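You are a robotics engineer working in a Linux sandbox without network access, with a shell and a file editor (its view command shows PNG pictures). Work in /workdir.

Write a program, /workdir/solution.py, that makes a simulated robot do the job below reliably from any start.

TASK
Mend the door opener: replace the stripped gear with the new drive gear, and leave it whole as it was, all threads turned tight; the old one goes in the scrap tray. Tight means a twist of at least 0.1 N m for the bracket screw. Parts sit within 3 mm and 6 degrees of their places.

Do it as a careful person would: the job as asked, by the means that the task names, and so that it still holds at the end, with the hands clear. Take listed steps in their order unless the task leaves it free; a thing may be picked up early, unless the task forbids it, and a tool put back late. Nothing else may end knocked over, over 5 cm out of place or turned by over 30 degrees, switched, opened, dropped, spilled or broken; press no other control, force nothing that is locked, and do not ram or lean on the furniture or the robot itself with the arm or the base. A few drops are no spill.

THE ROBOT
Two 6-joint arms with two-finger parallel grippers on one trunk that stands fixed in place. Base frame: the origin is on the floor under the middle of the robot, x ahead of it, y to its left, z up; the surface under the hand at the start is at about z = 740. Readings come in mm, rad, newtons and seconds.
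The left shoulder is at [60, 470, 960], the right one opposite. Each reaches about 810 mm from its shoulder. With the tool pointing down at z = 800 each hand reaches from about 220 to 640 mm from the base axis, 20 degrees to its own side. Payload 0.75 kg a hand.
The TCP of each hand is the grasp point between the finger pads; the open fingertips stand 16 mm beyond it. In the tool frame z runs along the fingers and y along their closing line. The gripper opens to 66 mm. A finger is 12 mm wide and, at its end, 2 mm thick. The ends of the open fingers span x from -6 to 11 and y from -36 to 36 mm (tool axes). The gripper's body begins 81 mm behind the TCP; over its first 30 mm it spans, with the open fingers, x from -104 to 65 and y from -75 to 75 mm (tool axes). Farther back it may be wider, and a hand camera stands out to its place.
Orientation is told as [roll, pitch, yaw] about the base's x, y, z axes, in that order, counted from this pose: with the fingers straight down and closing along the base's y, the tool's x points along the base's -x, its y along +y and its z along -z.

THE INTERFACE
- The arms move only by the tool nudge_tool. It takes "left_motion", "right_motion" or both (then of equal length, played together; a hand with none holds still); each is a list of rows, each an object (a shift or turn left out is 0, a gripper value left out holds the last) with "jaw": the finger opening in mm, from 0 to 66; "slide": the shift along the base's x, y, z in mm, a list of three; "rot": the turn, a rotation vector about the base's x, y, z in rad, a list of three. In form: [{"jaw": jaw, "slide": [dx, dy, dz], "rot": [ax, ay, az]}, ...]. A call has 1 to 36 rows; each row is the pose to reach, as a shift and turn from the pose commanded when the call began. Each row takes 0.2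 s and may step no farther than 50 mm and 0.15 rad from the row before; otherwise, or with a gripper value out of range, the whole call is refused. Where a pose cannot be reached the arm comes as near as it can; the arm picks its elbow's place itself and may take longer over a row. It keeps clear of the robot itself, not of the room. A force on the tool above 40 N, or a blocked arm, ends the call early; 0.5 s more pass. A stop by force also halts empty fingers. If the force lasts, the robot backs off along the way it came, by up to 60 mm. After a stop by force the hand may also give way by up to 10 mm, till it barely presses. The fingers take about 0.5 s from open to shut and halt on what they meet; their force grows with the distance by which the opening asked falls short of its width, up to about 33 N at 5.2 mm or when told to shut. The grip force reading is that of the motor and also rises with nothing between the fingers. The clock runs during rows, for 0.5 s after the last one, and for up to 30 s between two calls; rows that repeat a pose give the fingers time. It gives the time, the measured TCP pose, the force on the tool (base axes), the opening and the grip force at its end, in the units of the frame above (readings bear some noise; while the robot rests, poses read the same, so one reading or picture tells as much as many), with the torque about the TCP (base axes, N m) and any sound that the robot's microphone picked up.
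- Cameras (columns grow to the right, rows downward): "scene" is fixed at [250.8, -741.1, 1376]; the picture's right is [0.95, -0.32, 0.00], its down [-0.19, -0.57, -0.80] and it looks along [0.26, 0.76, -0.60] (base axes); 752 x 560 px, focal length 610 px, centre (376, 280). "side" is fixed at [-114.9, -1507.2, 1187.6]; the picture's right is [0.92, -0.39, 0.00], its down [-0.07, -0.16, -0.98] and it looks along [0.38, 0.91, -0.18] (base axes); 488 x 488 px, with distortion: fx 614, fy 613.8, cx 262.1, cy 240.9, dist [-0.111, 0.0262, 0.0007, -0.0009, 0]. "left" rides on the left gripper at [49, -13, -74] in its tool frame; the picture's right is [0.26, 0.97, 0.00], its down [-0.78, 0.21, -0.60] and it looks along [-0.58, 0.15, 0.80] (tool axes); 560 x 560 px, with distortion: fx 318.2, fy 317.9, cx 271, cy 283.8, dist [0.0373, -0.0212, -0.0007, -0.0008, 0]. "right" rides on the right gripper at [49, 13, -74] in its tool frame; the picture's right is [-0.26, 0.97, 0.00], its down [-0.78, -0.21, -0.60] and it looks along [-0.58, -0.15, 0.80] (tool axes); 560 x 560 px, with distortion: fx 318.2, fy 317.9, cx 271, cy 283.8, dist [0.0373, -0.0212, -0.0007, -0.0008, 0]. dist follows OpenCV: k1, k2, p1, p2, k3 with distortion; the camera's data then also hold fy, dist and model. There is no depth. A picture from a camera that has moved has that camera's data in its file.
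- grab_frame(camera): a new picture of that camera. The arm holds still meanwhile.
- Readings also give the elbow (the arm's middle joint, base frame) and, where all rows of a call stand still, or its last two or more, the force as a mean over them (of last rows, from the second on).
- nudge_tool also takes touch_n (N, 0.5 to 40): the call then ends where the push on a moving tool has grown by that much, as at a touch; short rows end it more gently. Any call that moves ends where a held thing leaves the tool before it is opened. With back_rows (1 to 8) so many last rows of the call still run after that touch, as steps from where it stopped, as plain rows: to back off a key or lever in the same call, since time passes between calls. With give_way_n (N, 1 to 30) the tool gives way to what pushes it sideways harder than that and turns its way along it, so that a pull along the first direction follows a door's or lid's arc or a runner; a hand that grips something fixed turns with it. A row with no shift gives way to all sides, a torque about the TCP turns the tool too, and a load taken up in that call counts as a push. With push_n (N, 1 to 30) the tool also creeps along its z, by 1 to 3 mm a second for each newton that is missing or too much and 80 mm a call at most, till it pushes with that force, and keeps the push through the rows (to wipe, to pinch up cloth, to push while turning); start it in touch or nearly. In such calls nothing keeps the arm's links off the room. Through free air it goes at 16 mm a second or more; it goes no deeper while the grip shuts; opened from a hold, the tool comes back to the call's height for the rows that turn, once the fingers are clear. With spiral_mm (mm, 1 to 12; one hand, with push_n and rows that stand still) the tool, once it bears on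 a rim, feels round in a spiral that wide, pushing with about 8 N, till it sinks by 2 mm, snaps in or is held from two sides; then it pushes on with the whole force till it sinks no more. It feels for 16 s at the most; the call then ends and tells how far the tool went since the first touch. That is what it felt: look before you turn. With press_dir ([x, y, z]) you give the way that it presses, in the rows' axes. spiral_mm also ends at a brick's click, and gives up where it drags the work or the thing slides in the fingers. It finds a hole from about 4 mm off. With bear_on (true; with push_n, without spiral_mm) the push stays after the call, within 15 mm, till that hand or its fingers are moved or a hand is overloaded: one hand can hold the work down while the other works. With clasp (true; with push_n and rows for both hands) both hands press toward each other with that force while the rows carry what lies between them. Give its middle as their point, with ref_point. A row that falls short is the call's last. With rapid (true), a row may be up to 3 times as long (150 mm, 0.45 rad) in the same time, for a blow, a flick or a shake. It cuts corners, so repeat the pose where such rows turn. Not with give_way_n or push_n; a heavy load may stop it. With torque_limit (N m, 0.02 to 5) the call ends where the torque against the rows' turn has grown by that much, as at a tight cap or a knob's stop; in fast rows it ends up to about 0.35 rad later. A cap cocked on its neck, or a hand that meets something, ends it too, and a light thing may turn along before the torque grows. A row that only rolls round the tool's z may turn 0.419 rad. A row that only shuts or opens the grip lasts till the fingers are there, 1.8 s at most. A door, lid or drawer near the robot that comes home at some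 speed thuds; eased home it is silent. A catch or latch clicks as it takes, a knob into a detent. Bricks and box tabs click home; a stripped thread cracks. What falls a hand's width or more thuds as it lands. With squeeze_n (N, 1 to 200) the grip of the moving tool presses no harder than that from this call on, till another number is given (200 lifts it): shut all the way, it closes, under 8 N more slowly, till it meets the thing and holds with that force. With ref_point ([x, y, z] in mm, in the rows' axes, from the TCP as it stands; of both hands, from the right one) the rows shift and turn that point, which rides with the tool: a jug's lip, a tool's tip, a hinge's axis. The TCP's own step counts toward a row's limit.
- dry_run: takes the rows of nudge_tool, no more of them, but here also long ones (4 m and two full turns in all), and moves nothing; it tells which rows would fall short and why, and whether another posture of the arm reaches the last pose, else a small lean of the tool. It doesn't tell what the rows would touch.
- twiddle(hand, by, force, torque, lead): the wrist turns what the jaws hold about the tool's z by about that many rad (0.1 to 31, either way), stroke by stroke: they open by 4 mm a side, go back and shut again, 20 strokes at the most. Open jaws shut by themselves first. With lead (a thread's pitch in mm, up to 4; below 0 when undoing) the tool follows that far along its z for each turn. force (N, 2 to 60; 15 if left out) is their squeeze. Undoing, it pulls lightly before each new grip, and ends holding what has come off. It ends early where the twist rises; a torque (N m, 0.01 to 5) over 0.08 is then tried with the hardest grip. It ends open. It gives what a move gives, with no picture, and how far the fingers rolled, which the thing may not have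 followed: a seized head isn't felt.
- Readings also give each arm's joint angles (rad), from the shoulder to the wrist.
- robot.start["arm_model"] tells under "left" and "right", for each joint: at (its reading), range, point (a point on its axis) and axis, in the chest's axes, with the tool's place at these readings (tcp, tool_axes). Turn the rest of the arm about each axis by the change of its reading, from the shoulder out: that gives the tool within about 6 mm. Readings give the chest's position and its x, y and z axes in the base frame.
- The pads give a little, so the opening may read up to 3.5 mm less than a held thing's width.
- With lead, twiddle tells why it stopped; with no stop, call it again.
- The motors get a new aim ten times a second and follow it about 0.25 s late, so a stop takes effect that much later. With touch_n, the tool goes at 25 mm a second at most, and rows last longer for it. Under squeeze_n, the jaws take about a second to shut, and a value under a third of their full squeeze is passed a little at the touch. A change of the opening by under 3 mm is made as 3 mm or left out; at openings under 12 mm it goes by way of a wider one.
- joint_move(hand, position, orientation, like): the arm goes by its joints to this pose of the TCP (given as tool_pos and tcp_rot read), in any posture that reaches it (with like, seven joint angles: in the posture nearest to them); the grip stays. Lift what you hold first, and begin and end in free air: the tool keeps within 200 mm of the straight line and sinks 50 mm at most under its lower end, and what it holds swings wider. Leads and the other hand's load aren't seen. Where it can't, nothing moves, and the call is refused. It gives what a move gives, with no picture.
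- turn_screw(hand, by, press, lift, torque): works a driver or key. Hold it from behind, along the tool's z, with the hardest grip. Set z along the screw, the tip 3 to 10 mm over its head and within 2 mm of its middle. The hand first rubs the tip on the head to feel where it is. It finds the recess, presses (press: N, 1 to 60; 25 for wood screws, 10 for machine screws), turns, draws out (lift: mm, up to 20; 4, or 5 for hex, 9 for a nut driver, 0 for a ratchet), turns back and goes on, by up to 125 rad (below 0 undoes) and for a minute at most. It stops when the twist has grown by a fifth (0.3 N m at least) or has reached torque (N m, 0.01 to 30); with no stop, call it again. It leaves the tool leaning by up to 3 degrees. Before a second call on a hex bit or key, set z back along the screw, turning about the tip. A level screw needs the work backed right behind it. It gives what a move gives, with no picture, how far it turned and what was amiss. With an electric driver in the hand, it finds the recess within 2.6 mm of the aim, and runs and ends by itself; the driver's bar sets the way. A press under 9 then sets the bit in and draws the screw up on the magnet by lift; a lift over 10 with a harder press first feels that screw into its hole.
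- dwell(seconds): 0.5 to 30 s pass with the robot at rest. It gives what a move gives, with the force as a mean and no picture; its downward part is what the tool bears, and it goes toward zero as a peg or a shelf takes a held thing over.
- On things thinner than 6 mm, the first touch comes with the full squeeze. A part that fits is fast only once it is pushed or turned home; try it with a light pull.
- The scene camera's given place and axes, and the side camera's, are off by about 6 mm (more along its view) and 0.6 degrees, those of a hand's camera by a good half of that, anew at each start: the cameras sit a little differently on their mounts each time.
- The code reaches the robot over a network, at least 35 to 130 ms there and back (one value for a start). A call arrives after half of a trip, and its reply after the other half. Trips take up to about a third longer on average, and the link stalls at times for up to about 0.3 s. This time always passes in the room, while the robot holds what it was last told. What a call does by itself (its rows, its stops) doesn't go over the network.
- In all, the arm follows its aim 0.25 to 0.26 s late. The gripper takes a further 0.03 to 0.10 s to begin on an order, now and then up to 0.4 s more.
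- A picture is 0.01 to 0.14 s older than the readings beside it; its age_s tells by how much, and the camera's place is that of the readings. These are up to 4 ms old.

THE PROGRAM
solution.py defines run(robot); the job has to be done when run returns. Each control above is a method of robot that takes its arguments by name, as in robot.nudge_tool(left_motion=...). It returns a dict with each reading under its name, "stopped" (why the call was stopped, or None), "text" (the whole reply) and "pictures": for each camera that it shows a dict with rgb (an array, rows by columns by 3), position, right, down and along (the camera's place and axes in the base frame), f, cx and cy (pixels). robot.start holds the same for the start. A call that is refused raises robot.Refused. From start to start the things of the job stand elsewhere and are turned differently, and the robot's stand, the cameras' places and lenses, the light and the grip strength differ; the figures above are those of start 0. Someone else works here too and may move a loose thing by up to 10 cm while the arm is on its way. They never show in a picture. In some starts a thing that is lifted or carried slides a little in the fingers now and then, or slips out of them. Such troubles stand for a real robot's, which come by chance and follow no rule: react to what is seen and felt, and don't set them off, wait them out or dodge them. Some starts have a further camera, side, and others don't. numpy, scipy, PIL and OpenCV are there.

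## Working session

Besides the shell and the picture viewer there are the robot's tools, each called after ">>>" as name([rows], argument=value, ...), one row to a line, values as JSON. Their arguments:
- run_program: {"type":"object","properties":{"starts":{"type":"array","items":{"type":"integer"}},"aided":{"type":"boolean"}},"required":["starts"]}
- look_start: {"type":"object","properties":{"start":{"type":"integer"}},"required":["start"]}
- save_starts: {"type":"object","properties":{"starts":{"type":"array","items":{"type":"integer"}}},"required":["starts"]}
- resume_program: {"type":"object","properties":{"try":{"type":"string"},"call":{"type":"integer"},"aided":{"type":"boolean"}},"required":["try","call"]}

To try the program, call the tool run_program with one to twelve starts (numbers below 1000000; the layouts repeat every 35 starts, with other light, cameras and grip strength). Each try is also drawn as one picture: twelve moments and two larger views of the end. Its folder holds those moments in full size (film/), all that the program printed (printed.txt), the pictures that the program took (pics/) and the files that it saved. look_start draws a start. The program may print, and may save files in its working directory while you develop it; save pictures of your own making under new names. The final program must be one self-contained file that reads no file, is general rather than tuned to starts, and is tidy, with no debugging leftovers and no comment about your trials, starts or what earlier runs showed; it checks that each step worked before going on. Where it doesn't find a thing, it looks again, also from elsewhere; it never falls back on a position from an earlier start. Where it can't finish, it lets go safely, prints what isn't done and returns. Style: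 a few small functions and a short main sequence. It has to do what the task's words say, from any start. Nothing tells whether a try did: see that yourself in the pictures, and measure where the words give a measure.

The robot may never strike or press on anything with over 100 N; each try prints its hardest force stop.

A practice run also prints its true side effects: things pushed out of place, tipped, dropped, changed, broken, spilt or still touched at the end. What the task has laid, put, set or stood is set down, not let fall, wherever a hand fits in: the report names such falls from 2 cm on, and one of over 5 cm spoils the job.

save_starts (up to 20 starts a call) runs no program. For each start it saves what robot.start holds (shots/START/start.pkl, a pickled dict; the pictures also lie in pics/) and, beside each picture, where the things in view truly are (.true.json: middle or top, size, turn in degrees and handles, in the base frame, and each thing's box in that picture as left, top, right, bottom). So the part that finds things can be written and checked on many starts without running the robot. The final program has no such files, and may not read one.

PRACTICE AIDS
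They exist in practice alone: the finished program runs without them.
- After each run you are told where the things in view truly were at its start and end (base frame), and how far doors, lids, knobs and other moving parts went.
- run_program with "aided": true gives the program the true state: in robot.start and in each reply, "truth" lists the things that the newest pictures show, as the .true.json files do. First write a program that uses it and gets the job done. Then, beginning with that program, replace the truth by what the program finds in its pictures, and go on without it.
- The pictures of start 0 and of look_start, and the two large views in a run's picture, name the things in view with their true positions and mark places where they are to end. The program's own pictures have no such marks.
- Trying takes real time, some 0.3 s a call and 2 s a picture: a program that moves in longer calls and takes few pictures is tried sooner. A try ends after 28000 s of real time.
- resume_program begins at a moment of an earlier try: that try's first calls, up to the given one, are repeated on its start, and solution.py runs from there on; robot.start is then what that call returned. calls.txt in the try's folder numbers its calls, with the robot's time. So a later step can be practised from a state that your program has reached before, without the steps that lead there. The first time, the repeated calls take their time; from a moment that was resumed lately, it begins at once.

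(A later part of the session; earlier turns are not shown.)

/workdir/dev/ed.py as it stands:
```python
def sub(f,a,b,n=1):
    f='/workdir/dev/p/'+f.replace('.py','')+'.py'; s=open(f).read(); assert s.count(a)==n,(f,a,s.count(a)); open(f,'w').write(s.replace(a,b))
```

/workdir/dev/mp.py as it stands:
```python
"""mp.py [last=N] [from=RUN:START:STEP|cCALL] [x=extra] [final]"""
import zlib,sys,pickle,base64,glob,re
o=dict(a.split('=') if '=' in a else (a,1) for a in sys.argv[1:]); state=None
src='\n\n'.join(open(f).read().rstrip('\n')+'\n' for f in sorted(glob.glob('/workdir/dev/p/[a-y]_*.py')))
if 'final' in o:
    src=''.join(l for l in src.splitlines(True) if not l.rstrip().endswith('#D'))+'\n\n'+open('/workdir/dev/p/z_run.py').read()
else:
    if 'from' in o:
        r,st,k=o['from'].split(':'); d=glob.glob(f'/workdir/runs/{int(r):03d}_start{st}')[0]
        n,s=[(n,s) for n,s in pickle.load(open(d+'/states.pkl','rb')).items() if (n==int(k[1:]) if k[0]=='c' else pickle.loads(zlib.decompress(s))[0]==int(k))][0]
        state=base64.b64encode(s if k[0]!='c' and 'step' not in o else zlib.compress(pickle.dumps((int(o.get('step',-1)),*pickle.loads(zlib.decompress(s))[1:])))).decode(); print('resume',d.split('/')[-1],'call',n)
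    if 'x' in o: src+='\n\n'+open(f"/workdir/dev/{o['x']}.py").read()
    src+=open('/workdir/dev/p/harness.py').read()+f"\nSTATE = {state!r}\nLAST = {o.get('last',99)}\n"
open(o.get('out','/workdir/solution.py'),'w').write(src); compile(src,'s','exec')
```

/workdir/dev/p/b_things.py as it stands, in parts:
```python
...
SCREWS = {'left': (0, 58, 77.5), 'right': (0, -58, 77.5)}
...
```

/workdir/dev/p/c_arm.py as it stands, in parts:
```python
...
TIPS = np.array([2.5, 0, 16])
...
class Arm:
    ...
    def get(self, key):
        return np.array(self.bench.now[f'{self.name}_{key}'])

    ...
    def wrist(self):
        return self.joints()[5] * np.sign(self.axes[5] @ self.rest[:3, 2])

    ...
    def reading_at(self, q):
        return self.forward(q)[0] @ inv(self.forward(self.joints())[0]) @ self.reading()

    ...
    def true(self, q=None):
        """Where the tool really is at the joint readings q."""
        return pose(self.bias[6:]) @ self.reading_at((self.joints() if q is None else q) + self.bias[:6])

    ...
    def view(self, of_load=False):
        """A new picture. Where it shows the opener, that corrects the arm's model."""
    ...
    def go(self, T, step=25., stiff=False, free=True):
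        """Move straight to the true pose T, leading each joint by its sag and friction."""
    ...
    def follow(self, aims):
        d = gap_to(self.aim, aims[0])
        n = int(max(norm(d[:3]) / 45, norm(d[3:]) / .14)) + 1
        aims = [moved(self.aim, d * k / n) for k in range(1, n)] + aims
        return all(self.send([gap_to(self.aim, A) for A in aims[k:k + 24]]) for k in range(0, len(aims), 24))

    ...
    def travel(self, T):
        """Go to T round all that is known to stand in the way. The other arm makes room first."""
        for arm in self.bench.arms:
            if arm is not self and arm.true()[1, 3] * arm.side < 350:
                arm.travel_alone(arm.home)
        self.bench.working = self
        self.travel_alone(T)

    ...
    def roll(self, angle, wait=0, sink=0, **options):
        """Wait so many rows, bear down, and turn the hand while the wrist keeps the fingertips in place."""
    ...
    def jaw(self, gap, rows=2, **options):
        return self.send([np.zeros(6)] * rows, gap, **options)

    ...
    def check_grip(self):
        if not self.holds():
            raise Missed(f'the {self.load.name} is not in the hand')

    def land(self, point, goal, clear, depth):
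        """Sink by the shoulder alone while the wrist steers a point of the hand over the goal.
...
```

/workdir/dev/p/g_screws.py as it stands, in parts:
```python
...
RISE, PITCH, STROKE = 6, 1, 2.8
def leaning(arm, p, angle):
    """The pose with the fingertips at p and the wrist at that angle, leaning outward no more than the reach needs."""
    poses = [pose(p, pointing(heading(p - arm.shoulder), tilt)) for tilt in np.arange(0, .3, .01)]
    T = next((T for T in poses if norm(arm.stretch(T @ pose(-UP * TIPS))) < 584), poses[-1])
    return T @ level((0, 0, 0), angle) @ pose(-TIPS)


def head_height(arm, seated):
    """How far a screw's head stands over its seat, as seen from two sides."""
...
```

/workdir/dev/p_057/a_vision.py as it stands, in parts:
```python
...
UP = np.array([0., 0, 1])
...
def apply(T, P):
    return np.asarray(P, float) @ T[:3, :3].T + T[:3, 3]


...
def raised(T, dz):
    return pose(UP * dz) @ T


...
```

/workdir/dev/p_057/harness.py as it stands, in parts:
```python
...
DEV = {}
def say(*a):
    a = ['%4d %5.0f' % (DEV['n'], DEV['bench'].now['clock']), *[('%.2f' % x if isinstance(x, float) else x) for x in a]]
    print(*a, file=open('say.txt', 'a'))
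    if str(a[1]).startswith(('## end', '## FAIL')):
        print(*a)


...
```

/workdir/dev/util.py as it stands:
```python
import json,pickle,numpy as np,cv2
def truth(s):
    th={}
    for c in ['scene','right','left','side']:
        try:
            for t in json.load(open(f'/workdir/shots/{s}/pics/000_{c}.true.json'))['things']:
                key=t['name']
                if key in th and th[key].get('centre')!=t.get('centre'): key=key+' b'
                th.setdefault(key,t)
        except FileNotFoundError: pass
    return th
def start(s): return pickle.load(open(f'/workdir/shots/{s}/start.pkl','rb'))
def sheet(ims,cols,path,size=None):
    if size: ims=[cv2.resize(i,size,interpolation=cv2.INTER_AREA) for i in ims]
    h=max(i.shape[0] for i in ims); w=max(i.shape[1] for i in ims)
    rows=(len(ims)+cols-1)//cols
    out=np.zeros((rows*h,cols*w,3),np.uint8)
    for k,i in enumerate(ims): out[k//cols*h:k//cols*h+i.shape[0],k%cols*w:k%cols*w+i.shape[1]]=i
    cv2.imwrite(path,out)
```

```bash
cd /workdir/dev; cat p/f_carry.py p/h_driver.py
```

```text
# ---------------------------------------------------------------- moving a part

SHAFT_TOP = 114.5
SHIFTS = [(0, 0, 0), (0, 0, 0), (1.5, 0, 0), (-1.5, 0, 0), (0, 1.5, 0), (0, -1.5, 0)]


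def spot(arm, part):
    """Look for the part close to where it should be, and note its place. Tells whether it was seen."""
    view, bench = arm.view(), arm.bench
    if bench.on_shaft(part.T):
        T, good = part.fit(view, part.T, (2, 2, 3), (.01, .01), (5, 3, 2, 2))
        say('spot on shaft', part.name, gap_to(part.T, T)[:3], np.degrees(gap_to(part.T, T)[3:]), good); tell(bench, part.name)  #D
        return view.located and good > .45 and norm(gap_to(part.T, T)[:3]) < 4
    T, good = part.search(view, part.T[2, 3], part.T, 130)
    say('spot', part.name, gap_to(part.T, T)[:3], np.degrees(gap_to(part.T, T)[3:]), good); tell(bench, part.name)  #D
    if good > .48:
        part.T = flat(T)
    return good > .48


def confirm(arm, thing):
    """Make sure that a thing is still about where it was. If not, find it and start over."""
    was = thing.T
    if not spot(arm, thing):
        if not arm.bench.on_shaft(was):
            arm.bench.find(thing)
        raise Missed(f'the {thing.name} is not where it was')
    if norm((thing.T - was)[:2, 3]) > 20:
        raise Missed(f'the {thing.name} has moved')


def let_go(arm, place):
    part = arm.load
    arm.jaw(min(part.width + 20, 64))
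    arm.load, part.T = None, place
    arm.go(arm.over(arm.true(), 40), 12, free=False)


def take(arm, part, grip, start):
    """Pinch the part and lift it clear."""
    arm.jaw(min(part.width + 24, 64), 1)
    arm.travel(arm.over(start @ grip, 40))
    confirm(arm, part)
    start = level(part.T[:3, 3], heading((start if part.round else part.T)[:, 0]))
    arm.settle(arm.over(start @ grip), 2)
    arm.go(raised(start @ grip, 2), 8)
    arm.settle(start @ grip, 1.3)
    arm.jaw(0, 3, squeeze_n=200)
    say('pinched', part.name, gap_to(start @ grip, arm.true())[:3], arm.get('finger_gap'), arm.get('ft_force'))  #D
    arm.load, part.grip, part.held, part.places, part.T = part, grip, inv(arm.true()) @ start, [start], None
    part.held[1, 3] = 0
    if not arm.ease(raised(arm.over(start @ grip), 4), 1):
        arm.ease(start @ grip, -1)
        let_go(arm, start)
        raise Stuck(f'the {part.name} does not come up')


def in_hand(arm, part):
    """Note how the part sits in the fingers now."""
    view, tool = arm.view(of_load=True), arm.true()
    axes = turn(UP * heading(np.cross(tool[:3, 1], UP)))
    T, good = part.fit(view, tool @ part.held, (3, .7, 3), (.01, .07), axes=axes, height=part.pinch)
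    say('in hand', part.name, gap_to(part.held, inv(tool) @ T)[:3], np.degrees(gap_to(part.held, inv(tool) @ T)[3:]), good, 'at', T[:3, 3], arm.get('finger_gap')); tell(arm.bench, part.name)  #D
    if good > .45:
        part.held = inv(tool) @ T
    arm.check_grip()


def peek(arm, goal, base):
    """Look past the load at the thing that it is to go on. Gives the goal as seen from there."""
    def fault(T):
        view = arm.masked(T, part)
        return norm(T - above) / 400 - view.shows(lay(view, base.edges, was)[1]).mean() - min(arm.room(T), 15) / 30

    part, was = arm.load, base.T
    above = raised(arm.over(goal @ part.grip), base.standoff)
    poses = [above @ pose((x, y, 0)) for x in (0, 30) for y in (-110, -80, -55, 55, 80, 110)]
    arm.travel(sorted(poses, key=fault)[part.misses % 4])
    say('peek', (inv(above) @ arm.true())[:3, 3], fault(arm.true()))  #D
    if base is arm.bench.opener:
        arm.view()
    else:
        confirm(arm, base)
    return pose((base.T - was)[:3, 3]) @ goal


def put(arm, part, goal):
    """Bring the held part over the goal, lower it until it rests, and let go."""
    bench, hand = arm.bench, goal @ part.grip
    arm.travel(arm.over(hand))
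    part.places.insert(0, goal)
    bench.heard = ''
    in_hand(arm, part)
    hand = pose(goal[:3, 3] - (hand @ part.held)[:3, 3]) @ hand
    arm.settle(arm.over(hand), 2)
    if bench.on_shaft(goal):
        arm.land(part.held[:3, 3], apply(bench.opener.T, UP * SHAFT_TOP) + SHIFTS[part.misses % 6], 5, 7)
    arm.ease(hand, -1)
    snaps = part is bench.cap and bench.on_shaft(goal)
    arm.press(25 if snaps else 7)
    say('pressed', gap_to(hand, arm.true())[:3], arm.get('ft_force'))  #D
    if arm.true()[2, 3] > hand[2, 3] + 9 or snaps and 'snap' not in bench.heard:
        arm.go(arm.over(hand), 8, free=False)
        raise Missed(f'the {part.name} does not go down')
    let_go(arm, goal)
    confirm(arm, part)


def move(bench, part, goal, base=None):
    """Move a part to the goal, which may lie on another thing, in one trip or more."""
    for _ in range(3):
        arm, grip, start, end = choose(bench, part, goal)
        if start is not None:
            take(arm, part, grip, start)
        arrives = norm((end - goal)[:3, 3]) < 1
        put(arm, part, peek(arm, end, base) if arrives and base else end)
        if arrives:
            return
    raise Failed(f'the {part.name} could not be moved')


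def recover(bench):
    """After a miss: see where a lost load has gone, and fit the working arm to the opener afresh."""
    arm = bench.working
    part = arm.load
    if part:
        part.misses += 1
    if part and not arm.holds():
        arm.load = None
        arm.go(raised(arm.true(), 25), free=False)
        arm.jaw(64)
        for part.T in part.places:
            arm.travel(arm.over(part.T @ part.grip, 40))
            if part is bench.driver or spot(arm, part):
                break
        else:
            bench.find(part)
    if bench.opener.T is not None:
        orient(bench, arm)
# ---------------------------------------------------------------- tightening with the screwdriver

HANDLE, BIT, SLANT, SWEEP, TIGHT = 132, 4.5, .43, .9, .3


def sight_driver(arm):
    """Look down on the block and note its place. Gives the screwdriver's axis if it stands there as expected."""
    block, driver = arm.bench.block, arm.bench.driver
    ahead, was = heading(driver.T[:3, 3] - arm.shoulder), block.T
    arm.travel(arm.within_reach(pose(driver.T[:3, 3] + UP * 255, pointing(ahead)) @ pose((30, 0, 0))))
    view = arm.view()
    T, good = block.search(view, TABLE, block.T, 130)
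    say('block', gap_to(block.T, T)[:3], good); tell(arm.bench, 'screw block', 'screwdriver')  #D
    if good > .55:
        block.T = flat(T)
    else:
        arm.bench.find(block)
    driver.T = block.T @ HOLSTER
    ends = [P[:3, 3] - driver.T[:3, 3] for P in view.patches(yellow, driver.T[2, 3] + 195, (34, 34))]
    axis = min(ends, key=norm, default=np.full(3, 99))
    say('driver', axis)  #D
    if good < .55 or norm((block.T - was)[:2, 3]) > 25 or norm(axis[:2]) > 18:
        raise Missed('the screwdriver was not seen standing in its block')
    return axis


def take_driver(bench):
    """Draw the screwdriver out of its block, with the hand tilted against it."""
    arm, driver = bench.nearest(bench.driver.T), bench.driver
    arm.jaw(64, 1)
    axis, ahead = sight_driver(arm), heading(driver.T[:3, 3] - arm.shoulder)
    square = (heading(driver.T[:, 0]) - ahead + np.pi / 4) % (np.pi / 2) - np.pi / 4
    driver.T = pose(driver.T[:3, 3], turn(np.cross(UP, axis / norm(axis))) @ turn(UP * (ahead + square)))
    grip = pose(UP * HANDLE, pointing(0, SLANT)) @ pose((-2, 0, 0))
    hand = driver.T @ grip
    arm.go(raised(hand, 115))
    arm.go(hand, 12)
    arm.settle(hand, 1.5)
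    arm.jaw(0, 3, squeeze_n=200)
    say('pinched', gap_to(hand, arm.true())[:3], arm.get('finger_gap'), arm.get('ft_force'))  #D
    driver.grip, driver.held = grip, inv(raised(grip, (arm.true() - hand)[2, 3]))
    arm.load, driver.places, driver.T = driver, [driver.T], None
    arm.go(raised(hand, 85), 8, free=False)
    say('lifted', gap_to(hand, arm.true())[:3], arm.get('finger_gap'), arm.get('ft_force'))  #D
    arm.check_grip()


def dark_tip(views, u, span=36):
    """The upper end of the narrow patch near the pixel u that is dark in all these views, if there is one."""
    x, y = np.maximum(u - span, 0).astype(int)
    light = np.max([view.rgb[y:y + 2 * span, x:x + 2 * span, :3].max(2) for view in views], 0)
    sharp, soft = (cv2.GaussianBlur(light, (0, 0), sigma) for sigma in (1, 3))
    around = cv2.morphologyEx(soft, cv2.MORPH_CLOSE, np.ones((21, 21)))
    at = np.unravel_index(np.argmin(soft / around), soft.shape)
    _, labels = cv2.connectedComponents((sharp < .7 * sharp[at] + .3 * around[at]).astype(np.uint8))
    patch = np.argwhere(labels == labels[at])[:, ::-1]
    end = patch[patch[:, 1] < patch[0, 1] + 12]
    say('dark', end.mean(0) + (x, y), np.ptp(patch, axis=0), soft[at] / around[at])  #D
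    return end.mean(0) + (x, y) if np.ptp(end[:, 0]) < 17 and end[0, 1] > max(at[0] - 12, 0) and soft[at] < .8 * around[at] else None


def hover(arm, T):
    """Hold the screwdriver at the pose T and note how it sits in the fingers. Gives the last view."""
    driver, views = arm.load, []
    for shift in (14, 0, -14, 0):
        arm.travel(arm.within_reach(T @ pose((abs(shift) / 2, shift, abs(shift))) @ inv(driver.held), 2))
        views.append(arm.view())
        now, eye = arm.true() @ driver.held, views[-1].T[:3, 3]
        pinch, bit = apply(arm.true(), (2, 0, 0)), apply(now, UP * BIT)
        u = None if shift else dark_tip(views, views[-1].project(bit))
        if u is not None:
            ray = views[-1].ray(u)
            axis = pinch - eye - ray * ((bit - eye) @ now[:3, 2]) / (ray @ now[:3, 2])
            driver.held = inv(arm.true()) @ pose(pinch, turn(np.cross(now[:3, 2], axis / norm(axis)))) @ pose(-pinch) @ now
            say('tip', driver.held[:3, 3], (arm.true() @ driver.held)[:3, 3]); tell(arm.bench, 'screwdriver')  #D
            return views[-1]
    raise Missed('the tip of the screwdriver was not seen')


def pinpoint(view, E, p):
    """Where the view shows the small round mark E that should lie at the point p."""
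    T, good, _ = best_fit(fit(view, E, pose(p), p, spread(4, 4, .1, .01, .01, .01), guess, (5, 3, 2, 2))
                          for guess in sweep(view, E, pose(p), 15, 2, 2) + [pose(p)])
    say('pinpoint', T[:3, 3] - p, good)  #D
    return T[:3, 3] if good > .6 else p


def driving(arm, head, angle, height):
    """The screwdriver's pose over a head, leaning outward no more than the arm's reach needs."""
    for tilt in np.arange(0, .33, .01):
        T = pose(head, pointing(heading(head - arm.shoulder), tilt) @ DOWN) @ level((0, 0, 0), angle)
        if norm(arm.stretch(T @ inv(arm.load.held))) < 592:
            break
    return T @ pose((.4 * min(height, 0), 0, height))


def drive(arm, head):
    """Swing the hand round the tip that bears on a head. Tells whether the screw came tight."""
    driver, twists, trim = arm.load, [0], np.zeros(3)
    for angle in np.linspace(SWEEP, -SWEEP, 17):
        T = driving(arm, head + trim, angle, -10)
        arm.go(T @ inv(driver.held), free=False)
        arm.check_grip()
        trim[:2] += .4 * (head - (arm.true() @ driver.held)[:3, 3])[:2]
        twists.append(arm.get('moment') @ T[:3, 2])
        v = View(arm.bench.picture(arm.name), arm.true() @ arm.mount); arm.bench.note(arm, v)  #D
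        say('  sweep', angle, (arm.true() @ driver.held)[:3, 3] - head, arm.get('ft_force') @ T[:3, :3], twists[-1], [t['yaw'] for t in DEV.get('truth', []) if t['name'] == 'bracket screw' and abs(t['centre'][1] - head[1]) < 30])  #D
        tight = min(twists[-2:]) > TIGHT or twists[-1] > 1.5 * TIGHT
        if tight:
            break
    arm.go(driving(arm, head, angle + .08, 20) @ inv(driver.held), 6, free=False)
    return tight


def tighten(bench, name):
    """Tighten a screw with the screwdriver."""
    if not bench.holder():
        take_driver(bench)
    arm, driver, place = bench.holder(), bench.driver, apply(bench.opener.T, SCREWS[name])
    for shift in 3 * SHIFTS:
        view = hover(arm, driving(arm, apply(bench.opener.T, SCREWS['right']), SWEEP, 22))
        if name != 'right':
            arm.travel(driving(arm, place, SWEEP, 22) @ inv(driver.held))
            view = arm.view()
        head = pinpoint(view, HEAD, place) + shift
        say('lean', lean(driving(arm, head, SWEEP, 0)), lean(driving(arm, head, 0, 0)))  #D
        arm.go(driving(arm, head, SWEEP, 14) @ inv(driver.held))
        arm.land(driver.held[:3, 3], head, 4.5, 4)
        if drive(arm, head):
            return
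    raise Failed(f'the {name} screw does not come tight')


def stand_driver(arm):
    """Lower the screwdriver into its hole and let go."""
    block, driver = arm.bench.block, arm.load
    yaw = heading(driver.places[0][:, 0])
    view = hover(arm, level(apply(block.T @ HOLSTER, UP * 92), yaw) @ pose((-24 - 8 * driver.misses, 12, 0)))
    T, good = best_fit(block.fit(view, guess, (5, 5, 2), (.01, .01)) for guess in [block.T, *sweep(view, block.edges, block.T, 60)])
    say('block', gap_to(block.T, T)[:3], good)  #D
    if good < .45:
        raise Missed('the screwdriver block was not seen')
    block.T = flat(T)
    hole = pinpoint(view, HOLE, apply(block.T @ HOLSTER, UP * 65))
    hand = level(hole - UP * 65, yaw) @ inv(driver.held)
    arm.go(raised(hand, 82))
    arm.land(driver.held[:3, 3], hole + SHIFTS[driver.misses % 6], 6, 8)
    arm.ease(hand, -1)
    arm.press(5)
    say('stood', gap_to(hand, arm.true())[:3], arm.get('ft_force'))  #D
    if not -10 < arm.true()[2, 3] - hand[2, 3] < 15:
        arm.go(raised(hand, 90), 8, free=False)
        raise Missed('the screwdriver does not go into its block')
    arm.jaw(60)
    arm.load, driver.T = None, hand @ driver.held
    arm.go(raised(arm.true(), 115), 15, free=False)


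def return_driver(bench):
    if bench.holder():
        stand_driver(bench.holder())
    sight_driver(bench.working)
```

```bash
cd /workdir/dev; cat p/a_vision.py; cat g12.py g3.py sm.py x30.py
```

```text
"""Replace the stripped drive gear of the door opener.

Lengths are in mm, angles in rad, poses are 4 x 4 matrices in the base frame.
"""
import copy
import itertools

import cv2
import numpy as np
from numpy.linalg import inv, norm
from scipy.spatial.transform import Rotation

TABLE = 740
UP = np.array([0., 0, 1])
DOWN = np.diag([-1., 1., -1.])


class Failed(Exception):
    """A step did not work."""


class Missed(Failed):
    """An attempt went wrong in a way that another one may mend."""


class Stuck(Missed):
    """A part does not come off the shaft."""


# ---------------------------------------------------------------- poses

def turn(v):
    return Rotation.from_rotvec(v).as_matrix()


def turn_of(R):
    return Rotation.from_matrix(R).as_rotvec()


def pose(p=(0, 0, 0), R=np.eye(3)):
    T = np.eye(4)
    T[:3, :3], T[:3, 3] = R, p
    return T


def apply(T, P):
    return np.asarray(P, float) @ T[:3, :3].T + T[:3, 3]


def gap_to(A, B):
    """The shift and turn that take pose A to pose B."""
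    return np.r_[B[:3, 3] - A[:3, 3], turn_of(B[:3, :3] @ A[:3, :3].T)]


def moved(T, d):
    return pose(T[:3, 3] + d[:3], turn(d[3:]) @ T[:3, :3])


def raised(T, dz):
    return pose(UP * dz) @ T


def heading(v):
    return np.arctan2(v[1], v[0])


def lean(T):
    return np.arccos(min(abs(T[2, 2]), 1))


def level(p, yaw=0.):
    return pose(p, turn(UP * yaw))


def flat(T):
    return level(T[:3, 3], heading(T[:, 0]))


def pointing(yaw, tilt=0.):
    """Axes of a hand that points down, tilted toward the heading yaw."""
    return turn(UP * yaw) @ turn([0, -tilt, 0]) @ DOWN


def first(option):
    return option[0]


def spread(*sigma):
    return np.diag(np.square(np.array(sigma, float)))


# ---------------------------------------------------------------- pictures

MAP = np.stack(np.meshgrid(np.arange(150, 800, 2.), np.arange(-700, 700, 2.)), -1)


class View:
    """A picture (red, green, blue, and how far it is from dark grey) with the pose of its camera."""

    def __init__(self, picture, T=None):
        rgb = np.asarray(picture['rgb'], np.float32)
        self.rgb = np.dstack([rgb, 1.5 * rgb.max(2) - rgb.min(2)])
        self.img = cv2.GaussianBlur(self.rgb, (0, 0), .8)
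        self.f = np.array([picture['f'], picture.get('fy', picture['f'])])
        self.c = np.array([picture['cx'], picture['cy']]) - .5
        self.dist = np.array(picture.get('dist', np.zeros(5)), float)
        axes = turn(turn_of(np.array([picture['right'], picture['down'], picture['along']]).T))
        self.T = pose(picture['position'], axes) if T is None else T
        self.hidden = np.zeros(self.rgb.shape[:2], np.uint8)

    def coarser(self, p, grain):
        """This view with pixels of at least grain mm at the point p."""
        size = min(round(len(self.rgb) * norm(p - self.T[:3, 3]) / self.f[0] / grain), len(self.rgb))
        view, k = copy.copy(self), size / len(self.rgb)
        view.rgb, view.hidden = (cv2.resize(a, None, fx=k, fy=k, interpolation=cv2.INTER_AREA)
                                 for a in (self.rgb, self.hidden))
        view.img, view.f, view.c = cv2.GaussianBlur(view.rgb, (0, 0), 1.), self.f * k, (self.c + .5) * k - .5
        return view

    def project(self, P):
        q = (P - self.T[:3, 3]) @ self.T[:3, :3]
        x, y = np.moveaxis(q[..., :2] / np.maximum(q[..., 2:], 1.), -1, 0)
        k1, k2, p1, p2, _ = self.dist
        r = np.minimum(x * x + y * y, 2.)
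        g = 1 + k1 * r + k2 * r * r
        return self.c + self.f * np.stack([x * g + 2 * p1 * x * y + p2 * (r + 2 * x * x),
                                           y * g + 2 * p2 * x * y + p1 * (r + 2 * y * y)], -1)

    def ray(self, u):
        K = np.array([[self.f[0], 0, self.c[0]], [0, self.f[1], self.c[1]], [0, 0, 1]])
        d = self.T[:3, :3] @ np.r_[cv2.undistortPoints(np.array([[u]], float), K, self.dist).ravel(), 1]
        return d / norm(d)

    def colour(self, u):
        m = np.asarray(u, np.float32)
        return cv2.remap(self.img, m[..., 0], m[..., 1], cv2.INTER_LINEAR, borderMode=cv2.BORDER_REPLICATE)

    def shows(self, u):
        h, w = self.hidden.shape
        x, y = np.clip(u[..., 0], 0, w - 1).astype(int), np.clip(u[..., 1], 0, h - 1).astype(int)
        return (x > 2) & (x < w - 3) & (y > 2) & (y < h - 3) & (self.hidden[y, x] == 0)

    def without(self, P):
        """This view with all that lies behind the points P left out."""
        view, hull = copy.copy(self), cv2.convexHull(np.clip(self.project(P), -3000, 3000).astype(np.int32))
        view.hidden = cv2.polylines(cv2.fillConvexPoly(self.hidden.copy(), hull, 1), [hull], True, 1, 9)
        return view

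    def plan(self, z):
        """Red, green and blue on the map's cells at the height z; zero where nothing is seen."""
        u = self.project(np.dstack([MAP, np.full(MAP.shape[:2], z)]))
        return np.moveaxis(self.colour(u)[..., :3] * self.shows(u)[..., None], -1, 0)

    def patches(self, colour, z, size, bridge=6):
        """Level poses of the patches of a colour that measure about size at the height z."""
        mask = cv2.morphologyEx(colour(*self.plan(z)).astype(np.uint8), cv2.MORPH_OPEN, np.ones((3, 3)))
        mask = cv2.morphologyEx(mask, cv2.MORPH_CLOSE, np.ones((bridge // 2, bridge // 2)))
        for contour in cv2.findContours(mask, cv2.RETR_EXTERNAL, cv2.CHAIN_APPROX_SIMPLE)[0]:
            middle, sides, angle = cv2.minAreaRect(MAP[contour[:, 0, 1], contour[:, 0, 0]].astype(np.float32))
            ratio = np.sort(sides) / np.sort(size)
            if ratio.min() > .55 and ratio.max() < 1.9:
                yield level([*middle, z], np.radians(angle + 90 * (sides[0] > sides[1])))


def red(r, g, b):
    return r > 2.1 * g + 5


def blue(r, g, b):
    return b > 1.25 * r + 8


def yellow(r, g, b):
    return (g > .76 * r) & (b < .55 * g) & (r > 80)


def brown(r, g, b):
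    return (r > 1.15 * g) & (r < 1.9 * g) & (g > 1.1 * b) & (r > 35)


def white(r, g, b):
    return (b > .55 * r) & (b > 1.7 * np.median(b[brown(r, g, b)]))


def grey(r, g, b):
    return (r < 1.25 * b) & (b < 1.25 * r) & ~white(r, g, b)


# ---------------------------------------------------------------- outlines
# One row for each sample of an edge: point, tangent, outward direction, the colour that the inside
# has more of, and the height of the wall below the edge.

BLUE, RED, WOOD, PALE = np.array([[-1, 0, 1, 0], [1, -1, 0, 0], [.8, .4, -.7, 0], [.7, .5, -.4, 0]])
WHITE, LIGHT, DARK = np.array([[0, .3, .7, 0], [.33, .33, .33, 0], [0, 0, 0, -1]])


def line(a, b, out, cue, wall=0., step=5.):
    a, b = np.array(a, float), np.array(b, float)
    n = max(2, int(norm(b - a) / step))
    return np.hstack([a + np.outer((np.arange(n) + .5) / n, b - a),
                      np.tile(np.r_[(b - a) / norm(b - a), out, cue, wall], (n, 1))])


def ring(r, z, cue, wall=0., n=24, at=(0, 0)):
    a = np.arange(n) * 2 * np.pi / n
    out = np.stack([np.cos(a), np.sin(a), 0 * a], 1)
    return np.hstack([out * r + [*at, z], np.cross(UP, out), out, np.tile(np.r_[cue, wall], (n, 1))])


def turned(*profile):
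    """Points on a round body, from pairs of radius and height."""
    return np.vstack([ring(r, z, LIGHT, n=12)[:, :3] for r, z in profile])


def oblong(x, y, z, cue, wall=0., corner=0., step=5.):
    return np.vstack([line((s * x, corner - y, z), (s * x, y - corner, z), (s, 0, 0), cue, wall, step) for s in (-1, 1)]
                     + [line((corner - x, s * y, z), (x - corner, s * y, z), (0, s, 0), cue, wall, step) for s in (-1, 1)])


def toothed(root, tip, count, z, cue, wall):
    a = (np.arange(count)[:, None] + [-.375, -.15, .15, .375]).ravel() * 2 * np.pi / count
    P = np.c_[np.c_[np.cos(a), np.sin(a)] * np.tile([root, tip, tip, root], count)[:, None], np.full(len(a), z)]
    return np.vstack([line(p, q, np.cross(q - p, UP) / norm(q - p), cue, wall) for p, q in zip(P, np.roll(P, -1, 0))])


def placed(E, T):
    return np.hstack([apply(T, E[:, :3]), E[:, 3:6] @ T[:3, :3].T, E[:, 6:9] @ T[:3, :3].T, E[:, 9:]])


def lay(view, E, T):
    """The points of the outline E that bound it in this view, their pixels and outward normals."""
    P = E[:, :3].copy()
    P[:, 2] -= E[:, 13] * (np.sum((apply(inv(T), view.T[:3, 3]) - P) * E[:, 6:9], 1) > 0)
    u, along, out = (view.project(apply(T, P + d)) for d in (0, E[:, 3:6] * .1, E[:, 6:9] * .1))
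    n = (along - u)[:, ::-1] * [1, -1]
    return P, u, n * (np.sign(np.sum(n * (out - u), 1)) / (norm(n, axis=1) + 1e-9))[:, None]


def match(view, E, u, n, reach, least):
    """How far along its normal each sample meets a fitting edge, and how clear that is."""
    d = np.arange(-reach - 2, reach + 2.01, .5)
    probe = u[:, None] + d[:, None] * n[:, None]
    side = (n[:, ::-1] * [1, -1])[:, None]
    c = sum(np.einsum('ndk,nk->nd', view.colour(probe + k * side), E[:, 9:13]) for k in (-1.5, 0, 1.5)) / 3
    s = (c[:, :-6] - c[:, 6:]) * view.shows(probe[:, 3:-3])
    a, b, c, d = s[:, :-2], s[:, 1:-1], s[:, 2:], d[4:-4]
    peak = (b >= a) & (b >= c) & (a > 0) & (c > 0) & (b > least)
    best = np.arange(len(s)), np.argmax(peak * b * np.exp(-.35 * (d / reach) ** 2), 1)
    a, b, c = a[best], b[best], c[best]
    return d[best[1]] + .25 * (a - c) / np.minimum(a - 2 * b + c, -1e-6), peak[best] * np.minimum(b / (3 * least), 1)


def fit(view, E, expected, pivot, doubt, guess=None, reaches=(10, 7, 5, 3, 2, 2), least=7):
    """Fit an outline's pose to a view. Gives the pose, the share that matches, and the doubt left."""
    T = expected if guess is None else guess
    local, prior = apply(inv(expected), pivot), inv(doubt)
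    for reach in reaches:
        P, u, n = lay(view, E, T)
        seen = view.shows(u)
        if seen.sum() < max(6, .15 * len(E)):
            return expected, 0., doubt
        P, u, n = P[seen], u[seen], n[seen]
        off, w = match(view, E[seen], u, n, reach, least)
        goal = u + off[:, None] * n
        for scale in (reach / 2, reach / 3, reach / 4):
            X, c = apply(T, P), apply(T, local)
            u = view.project(X)
            r = np.sum((goal - u) * n, 1)
            g = np.stack([np.sum((view.project(X + e * .1) - u) * n, 1) * 10 for e in np.eye(3)], 1)
            J, W = np.hstack([g, np.cross(X - c, g)]), .5 * w / (1 + (r / max(scale, .6)) ** 2) ** 2
            H = J.T @ (J * W[:, None]) + prior
            d = np.linalg.solve(H, J.T @ (W * r) - prior @ np.r_[c - pivot, gap_to(expected, T)[3:]])
            T = pose(c + d[:3], turn(d[3:])) @ pose(-c) @ T
    return T, np.average((w > 0) & (abs(r) < 1.2), weights=1 / (((n @ n.T) ** 8).sum(1) + 10)), inv(H)


def sweep(view, E, T, span, step=3, count=3):
    """The likeliest poses among those that T gives when it is swung about the camera."""
    _, u, n = lay(view, E, T)
    seen = view.shows(u)
    if seen.sum() < 6:
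        return [T]
    g = np.arange(-span, span + 1, step)
    shifts = np.stack(np.meshgrid(g, g), -1).reshape(-1, 1, 2)
    at = u + shifts
    s = np.einsum('snk,nk->sn', view.colour(at - 4 * n) - view.colour(at + 4 * n), E[:, 9:13])
    score = (np.clip(s, -15, 40) * view.shows(at) / (((n @ n.T) ** 8 * seen).sum(1) + 10)).sum(1)
    middle, eye, poses = u[seen].mean(0), view.T[:3, 3], []
    for _ in range(count):
        best = shifts[np.argmax(score), 0]
        score[norm(shifts[:, 0] - best, axis=1) < 9] = -np.inf
        poses.append(pose(eye, turn(np.cross(view.ray(middle), view.ray(middle + best)))) @ pose(-eye) @ T)
    return poses


def best_fit(fits):
    return max(fits, key=lambda f: f[1], default=(None, 0.))


"""strokes: where the screw is in the tool frame before and after"""
from nt import *
import re
rows=[]
for run in map(int,sys.argv[1:]):
  for d in rundirs(run):
    L={i:(kw,r) for i,n,kw,r in pickle.load(open(d+'/log.pkl','rb'))}
    for l in open(d+'/say.txt'):
        m=re.search(r'stroke \[(.*?)\] \[(.*?)\] \[(.*?)\] ([\d.]+)',l)
        if not m: continue
        i=int(l.split()[0]); i-='squeeze_n' not in L[i][0]
        if 'squeeze_n' not in L[i][0]: continue
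        kw,r=L[i]; h='left' if 'left_motion' in kw else 'right'
        R=lambda r:Rotation.from_euler('xyz',r[h+'_tcp_rot']).as_matrix()@DOWN
        a,b=(np.array(m[k].split(),float) for k in (1,2))
        row=re.search(r'row (\d+)',r['stopped'] or '')
        rows.append((kw['squeeze_n']<100,float(m[4])<8,*(-a@R(L[i-1][1]))[:2],a[2],*(-b@R(r))[:2],int(row[1]) if row else 0,np.degrees(np.arccos(-R(r)[2,2]))))
A=np.array(rows,float)
for way in (0,1):
  for lost in (0,1):
    B=A[(A[:,0]==way)&(A[:,1]==lost)]; print('in' if way else 'out','lost' if lost else 'held',len(B),'before',B[:,2:5].mean(0),B[:,2:5].std(0),'after',B[:,5:7].mean(0),B[:,5:7].std(0))
    if lost: print('   x after',np.sort(B[:,5]).round().astype(int),'rows',np.bincount(B[:,7].astype(int)))
"""strokes: turn of the screw per stroke"""
import pickle,glob,sys,re,numpy as np
for run in sys.argv[1:]:
  for d in sorted(glob.glob(f'/workdir/runs/{int(run):03d}_*')):
    L=pickle.load(open(d+'/log.pkl','rb')); out=[]; prev=None; last=None
    for i,n,kw,r in L:
        h='left' if 'left_motion' in kw else 'right'; m=kw.get(h+'_motion',[])
        if len(m)>12 and m[0].get('jaw')==0 and 'truth' in r and prev:
            p=np.array(prev[h+'_tool_pos'][:2]); f=lambda r:min((t for t in r['truth'] if t['name']=='bracket screw'),key=lambda t:np.hypot(*(np.array(t['centre'][:2])-p)),default=None)
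            a,b=f(prev),f(r)
            if a and b:
                way=1 if kw['squeeze_n']<100 else -1; key=(way,round(a['centre'][1]/20))
                if key!=last: out.append(f"\n   {h[0]}{'+' if way>0 else '-'} {a['centre'][2]-800:.0f}:"); last=key
                out.append(f"{(way*(a['yaw']-b['yaw'])+20)%360-20:.0f}"+(f"!{b['centre'][2]-800:.0f}" if r['stopped'] else ''))
        if 'left_tool_pos' in r: prev=r
    print(d[-8:],' '.join(out).replace('\n',' |'))
"""sm.py run : summary of troubles"""
import sys,glob,re,itertools
for r in sys.argv[1:]:
  r,*only=r.split(':')
  for d in sorted(glob.glob(f'/workdir/runs/{int(r):03d}_*')):
    if only and d.split('start')[-1] not in only: continue
    L=open(d+'/say.txt').read().splitlines(); step=''; out=[]; rocks={}; sweeps=0; lost=0
    for l in L:
        w=l.split()
        if len(w)<3: continue
        if w[2]=='##': step=w[3]
        if w[2]=='rock': rocks[step]=rocks.get(step,0)+1
        if w[2]=='lean': sweeps+=1
        if w[2]=='STOPPED' and 'left the tool' in l and step in ('9','10'): continue
        if w[2]=='MISSED': out.append((step,w[0],' '.join(w[3:])[:60]))
        if w[2]=='STOPPED': out.append((step,w[0],'SLIP' if 'left the tool' in l else 'FORCE' if 'force on' in l else 'STOP '+' '.join(w[3:])[:60]))
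        if 'Failed' in w[0] or 'Error' in w[0]: out.append((step,'',l[:120].replace('<run_path>.','')))
    print(d.split('/')[-1],' '.join(L[-1].split()[2:5]),'rocks',' '.join(f'{k}:{v}' for k,v in rocks.items()),'sweeps',sweeps)
    t=[f'[{k[0]}] {g[0][1]} {k[1]}'+(f' x{len(g)}' if len(g)>1 else '') for k,g in ((k,list(g)) for k,g in itertools.groupby(out,lambda o:(o[0],o[2])))]
    t and print('    '+'; '.join(t))
def extra(bench):
    arm = bench.left; p = apply(bench.opener.T, SCREWS['left']) - UP
    def snap(t):
        v = View(bench.picture(arm.name), arm.true() @ arm.mount); bench.note(arm, v)
        say(t, arm.wrist(), (p - apply(arm.true(), TIPS)) @ arm.true()[:3, :3], arm.get('ft_force'), arm.get('finger_gap'), [(t['centre'], t['yaw'], t['tilt']) for t in DEV['truth'] if t['name'] == 'bracket screw' and t['centre'][1] > -40])
    snap('open')
    arm.roll(0, wait=4, sink=4, jaw=0, squeeze_n=12); snap('shut')
    for k in range(10):
        arm.roll(.55); snap('roll')
```

```bash
cd /workdir/dev; python3 g12.py 60; python3 g3.py 60; grep -E "stroke|STOPPED|head" /workdir/runs/060_start20/say.txt | cut -c1-200 | head -70; cat nt.py
```

```text
out held 0 before [nan nan nan] [nan nan nan] after [nan nan] [nan nan]
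out lost 0 before [nan nan nan] [nan nan nan] after [nan nan] [nan nan]
   x after [] rows []
in held 6 before [-2.29  1.68  2.71] [1.47 0.57 1.52] after [-0.44  0.59] [1.22 0.21]
in lost 11 before [-1.71  1.44  1.63] [1.03 0.9  1.29] after [-5.91  4.32] [4.54 7.04]
   x after [-13 -10 -10  -9  -9  -5  -4  -4  -2   0   1] rows [0 0 0 0 0 0 0 0 0 0 0 2 2 0 1 2 1 1 0 0 2]
_start20  |   l+ 17: 302 277!16 286!17 270 76!16 275!16 280!16 208!16 293 -17!15 97!14 307 274 318 268!11 84!11 0!11
 468   846   head [0.3  0.19 6.23] 1.00 True
 470   848   head [0.51 0.31 5.71] 1.00 True
 475   860   stroke [ 0.93 -0.06  1.07] [ 1.47 -0.17  2.44] [ 4.2 -4.7  3.4] 10.1
 480   870 STOPPED stopped in row 14 (left hand): the held thing left the tool; the commanded pose is now the measured one [455.55   8.41 833.36] 0.0
 481   871   stroke [ 0.42 -0.31  1.24] [-8.65 -4.83  0.9 ] [-7.7  9.   0.5] 0.0
 493   889 STOPPED stopped in row 11 (left hand): the held thing left the tool; the commanded pose is now the measured one [456.78   5.77 832.88] 0.0
 494   890   stroke [ 1.38 -0.62  0.95] [-7.05 -9.75  1.14] [-7.1  9.2  0.3] 0.0
 506   909   stroke [ 1.91 -1.01  2.45] [-0.23  1.02  0.58] [-10.3  11.8   8.2] 10.1
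 510   915   head [0.23 0.33 5.77] 1.00 True
 512   918   head [0.53 0.5  4.97] 1.00 True
 523   936 STOPPED stopped in row 15 (left hand): the force on the tool passed its limit at 43 N (the readings are from after the stop); the commanded pose is now the measured one [457.68  20.74 832.8
 524   936   stroke [1.73 0.07 0.68] [-6.54  8.46  0.28] [-8.3  9.  -0.2] 0.0
 536   954 STOPPED stopped in row 12 (left hand): the held thing left the tool; the commanded pose is now the measured one [455.88   0.87 833.12] 0.0
 537   955   stroke [ 2.34 -1.4   0.49] [ -7.97 -12.26   0.86] [-2.   2.8 -0.6] 0.0
 549   973 STOPPED stopped in row 12 (left hand): the held thing left the tool; the commanded pose is now the measured one [456.61   2.66 833.31] 0.0
 550   974   stroke [ 3.08 -1.98  2.93] [ -6.52 -11.44   1.25] [-1.   0.1  1.3] 0.0
 562   994 STOPPED stopped in row 17 (left hand): the held thing left the tool; the commanded pose is now the measured one [470.8   21.07 831.98] 0.0
 563   994   stroke [ 3.21 -2.47  4.34] [10.78  8.5   0.63] [-7.3  8.2  0.4] 0.0
 568  1000   head [0.17 0.62 6.15] 1.00 True
 570  1002   head [0.39 0.72 5.7 ] 1.00 True
 581  1021   stroke [ 2.86 -2.92  4.99] [-0.11  0.79  0.48] [-3.3  4.5  7.6] 10.1
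 589  1036 STOPPED stopped in row 15 (left hand): the held thing left the tool; the commanded pose is now the measured one [454.14  18.08 833.39] 0.0
 590  1037   stroke [ 1.38 -0.67  0.96] [-8.8   5.65  2.15] [-7.7  9.6 -0.6] 0.0
 599  1054 STOPPED stopped in row 20 (left hand): the held thing left the tool; the commanded pose is now the measured one [454.88   8.87 832.07] 0.0
 600  1054   stroke [-0.42 -0.98  0.82] [-4.65 -7.13  0.74] [-7.4  9.  -0.2] 0.0
 612  1076   stroke [ 2.23 -1.71  2.69] [0.03 1.08 0.69] [-6.   6.3  1.4] 9.8
 616  1081   head [-0.11  0.26  3.39] 1.00 True
 618  1083   head [0.15 0.38 2.77] 0.87 True
 626  1098   stroke [ 1.16 -0.    0.82] [-0.01  0.44  0.37] [-2.1  2.1 10.8] 10.1
 637  1118   stroke [ 3.31 -2.14  4.26] [ 2.1  -0.8   2.15] [-6.4  5.8  4.2] 9.6
 648  1138 STOPPED stopped in row 20 (left hand): the held thing left the tool; the commanded pose is now the measured one [462.12  14.45 836.35] 0.0
 649  1139   stroke [ 2.64 -0.41  1.05] [ 2.79 -1.25  4.46] [-3.6  3.2 -0.1] 0.0
 661  1158 STOPPED stopped in row 16 (left hand): the force on the tool passed its limit at 40 N (the readings are from after the stop); the commanded pose is now the measured one [458.28  20.95 833.1
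 662  1159   stroke [ 1.46 -0.89  3.72] [-5.05  9.02  0.53] [-5.7  5.4  1.9] 0.0
 674  1177 STOPPED stopped in row 11 (left hand): the held thing left the tool; the commanded pose is now the measured one [458.36   4.87 832.74] 0.0
 675  1178   stroke [ 2.32 -0.65  0.77] [ -5.43 -10.35   1.31] [-7.6  9.1 -0.3] 0.0
 680  1182   head [-0.22 -0.24  0.82] 1.00 True
 682  1184   head [ 0.16 -0.04 -0.26] 1.00 True
import pickle,glob,sys
exec(''.join(open(f).read()+'\n' for f in sorted(glob.glob('/workdir/dev/p/[a-y]_*.py'))))
from util import sheet,truth,start
np.set_printoptions(precision=2,suppress=True,linewidth=220)
def say(*a): pass
def rundirs(r): return sorted(glob.glob(f'/workdir/runs/{r:03d}_*'))
def rundir(r,s=None): return [d for d in rundirs(r) if s is None or d.endswith(f'start{s}')][0]
def load(d,only=None):
    out=[]
    for n in pickle.load(open(d+'/notes.pkl','rb')):
        if only is not None and n['n'] not in only: continue
        p=n['pic']; v=View.__new__(View); im=cv2.imdecode(p['rgb'],1).astype(np.float32); v.rgb=np.dstack([im,1.5*im.max(2)-im.min(2)]); v.img=cv2.GaussianBlur(v.rgb,(0,0),.8)
        v.f,v.c,v.dist,v.T=p['f'],p['c'],p['dist'],p['T']; v.hidden=np.unpackbits(p['hidden'])[:v.rgb[...,0].size].reshape(v.rgb.shape[:2])
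        v.n,v.cam,v.tool,v.gap,v.truth,v.things=n['n'],n['cam'],n['tool'],n['gap'],n['truth'],n['things']; out.append(v)
    return out
def bgr(v): return v.rgb.astype(np.uint8)[...,2::-1].copy()
def draw(v,E,T,im=None,col=(0,255,0),k=1):
    im=bgr(v) if im is None else im
    for u in lay(v,E,T)[1]: cv2.circle(im,tuple(((u+.5)*k).astype(int).clip(-9999,9999)),1,col,-1)
    return im
def label(im,t): cv2.putText(im,str(t),(4,18),0,.6,(255,0,255),2); return im
def top(v,c,z,half,px=400,step=10):
    g=np.linspace(-half,half,px); X,Y=np.meshgrid(g,-g); P=np.stack([X+c[0],Y+c[1],0*X+z],-1); u=v.project(P).astype(np.float32)
    im=cv2.remap(v.rgb,u[...,0],u[...,1],cv2.INTER_CUBIC).clip(0,255).astype(np.uint8)[...,2::-1].copy()
    for a in np.arange(-(half//step)*step,half,step):
        for b in np.arange(-(half//step)*step,half,step):
            cv2.circle(im,(int((a+half)/2/half*(px-1)+.5),int((b+half)/2/half*(px-1)+.5)),2 if a==0 or b==0 else 1,(0,255,0),-1)
    return im
import zlib
def benches(d):
    """per call: a bench with its state"""
    for n,s in sorted(pickle.load(open(d+'/states.pkl','rb')).items()):
        _,_,(things,arms,loads,table,now)=pickle.loads(zlib.decompress(s))
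        b=Bench.__new__(Bench); b.things=make_things(); b.__dict__.update(b.things); b.now=now; b.arms=[]
        for k,dd in things.items(): b.things[k].__dict__.update(dd)
        for dd,l in zip(arms,loads):
            a=Arm.__new__(Arm); a.__dict__.update(dd,bench=b,load=b.things[l[0]] if l else None); b.arms.append(a)
        b.left,b.right=b.arms; b.table=np.unpackbits(table)[:MAP[...,0].size].reshape(MAP.shape[:2]).astype(bool)
        yield n,b/workdir/dev/g12.py:21: RuntimeWarning: Mean of empty slice.
  B=A[(A[:,0]==way)&(A[:,1]==lost)]; print('in' if way else 'out','lost' if lost else 'held',len(B),'before',B[:,2:5].mean(0),B[:,2:5].std(0),'after',B[:,5:7].mean(0),B[:,5:7].std(0))
numpy/_core/_methods.py:136: RuntimeWarning: invalid value encountered in divide
  ret = um.true_divide(
numpy/_core/_methods.py:222: RuntimeWarning: Degrees of freedom <= 0 for slice
  ret = _var(a, axis=axis, dtype=dtype, out=out, ddof=ddof,
numpy/_core/_methods.py:180: RuntimeWarning: invalid value encountered in divide
  arrmean = um.true_divide(arrmean, div, out=arrmean,
numpy/_core/_methods.py:211: RuntimeWarning: invalid value encountered in divide
  ret = um.true_divide(
```

```bash
cd /workdir/dev; cp -r p p_061; cat ed.py; python3 - <<'E'
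from ed import sub
sub('c_arm', """            self.follow([self.reading_at(aim + step * share) for share in (.25, .5, .75) * centred + (1, 1, 1)])
            self.check_grip()
""", """            self.follow([self.reading_at(aim + step * share) for share in (.25, .5, .75) * centred + (1, 1, 1)])
            if self.load:
                self.check_grip()
""")
E
cat > x31.py <<'E'
def extra(bench):
    arm = bench.left; seated = apply(bench.opener.T, SCREWS['left']); p = seated - UP
    def screw():
        return min((t for t in DEV['truth'] if t['name'] == 'bracket screw'), key=lambda t: abs(t['centre'][1] - p[1]))
    def st(way, sq, tag):
        arm.jaw(21, 1)
        arm.go(leaning(arm, p + UP * 9, arm.wrist()), free=False)
        arm.roll(-way * STROKE - arm.wrist())
        n = DEV['n']
        arm.land(TIPS, p, 2, 0)
        a = apply(arm.true(), TIPS) - p; s = screw()
        arm.roll(way * STROKE - arm.wrist(), wait=4, sink=3, jaw=0, squeeze_n=sq)
        e = screw()
        say('ST', tag, way, 'calls', DEV['n'] - n, a, apply(arm.true(), TIPS) - p, arm.get('finger_gap'), 'turn', (way * (s['yaw'] - e['yaw']) + 20) % 360 - 20, 'z', e['centre'][2])
        if arm.get('finger_gap') < 8:
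            arm.go(raised(arm.true(), 12), free=False)
    arm.jaw(30, 1)
    arm.travel(leaning(arm, seated + UP * 25, 0))
    arm.view()
    head_height(arm, seated)
    for rep in range(2):
      for x, sq in ((4.5, 12), (2.5, 12), (4.5, 20), (2.5, 200)):
        TIPS[0] = x
        for _ in range(5):
            st(1, sq, f'{x}/{sq}')
        for _ in range(8):
            if screw()['centre'][2] < 815.5:
                st(-1, 200, f'{x}/out')
E
python3 mp.py from=59:20:10 last=0 x=x31
```

```text
def sub(f,a,b,n=1):
    f='/workdir/dev/p/'+f.replace('.py','')+'.py'; s=open(f).read(); assert s.count(a)==n,(f,a,s.count(a)); open(f,'w').write(s.replace(a,b))
resume 059_start20 call 460
```

>>> resume_program(try="059_start20", call=460, aided=true)

```text
start 20: the program ran to its end; ended at 2761 s after 1190 calls; force stops 0; side effects: opn screw0 is still touched; picture: runs/062_start20/film.png
truly, at the start (base frame, mm): new drive gear middle [594.0, 290.0, 755.0], turned 73.0 degrees; bearing bracket middle [450.0, -40.0, 818.0], turned -90.0 degrees; chain sprocket middle [450.0, -40.0, 833.0], turned -90.0 degrees; bracket screw middle [450.0, 18.0, 811.0], turned -90.0 degrees; bracket screw middle [450.0, -98.0, 811.0], turned -90.0 degrees; shaft cap middle [450.0, -40.0, 851.0], turned -90.0 degrees; stripped gear middle [450.0, -40.0, 789.0], turned -90.0 degrees; scrap tray inside top [498.0, -275.0, 744.0], turned -14.0 degrees; cross screwdriver middle [356.0, -325.0, 848.0], turned -99.0 degrees; screw block middle [343.0, -264.0, 775.0], turned -81.0 degrees; scrap tray middle [498.0, -275.0, 754.0], turned -104.0 degrees
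truly, at the end (base frame, mm): new drive gear middle [450.0, -40.0, 789.0], turned 44.0 degrees; bearing bracket middle [450.0, -40.0, 818.0], turned -90.0 degrees; chain sprocket middle [293.0, 3.0, 748.0], turned -80.0 degrees; bracket screw middle [450.0, 18.0, 816.0], turned 38.0 degrees; bracket screw middle [450.0, -98.0, 811.0], turned -80.0 degrees; shaft cap middle [342.0, -35.0, 748.0], turned -82.0 degrees; stripped gear middle [500.0, -271.0, 759.0], turned -155.0 degrees; scrap tray inside top [498.0, -275.0, 744.0], turned -14.0 degrees; cross screwdriver middle [356.0, -325.0, 848.0], turned -99.0 degrees; screw block middle [343.0, -264.0, 775.0], turned -81.0 degrees; scrap tray middle [498.0, -275.0, 754.0], turned -104.0 degrees; leaflet middle [797.0, -26.0, 873.0], turned -88.0 degrees
 460   833 ## end 0 cpu 0.39
```

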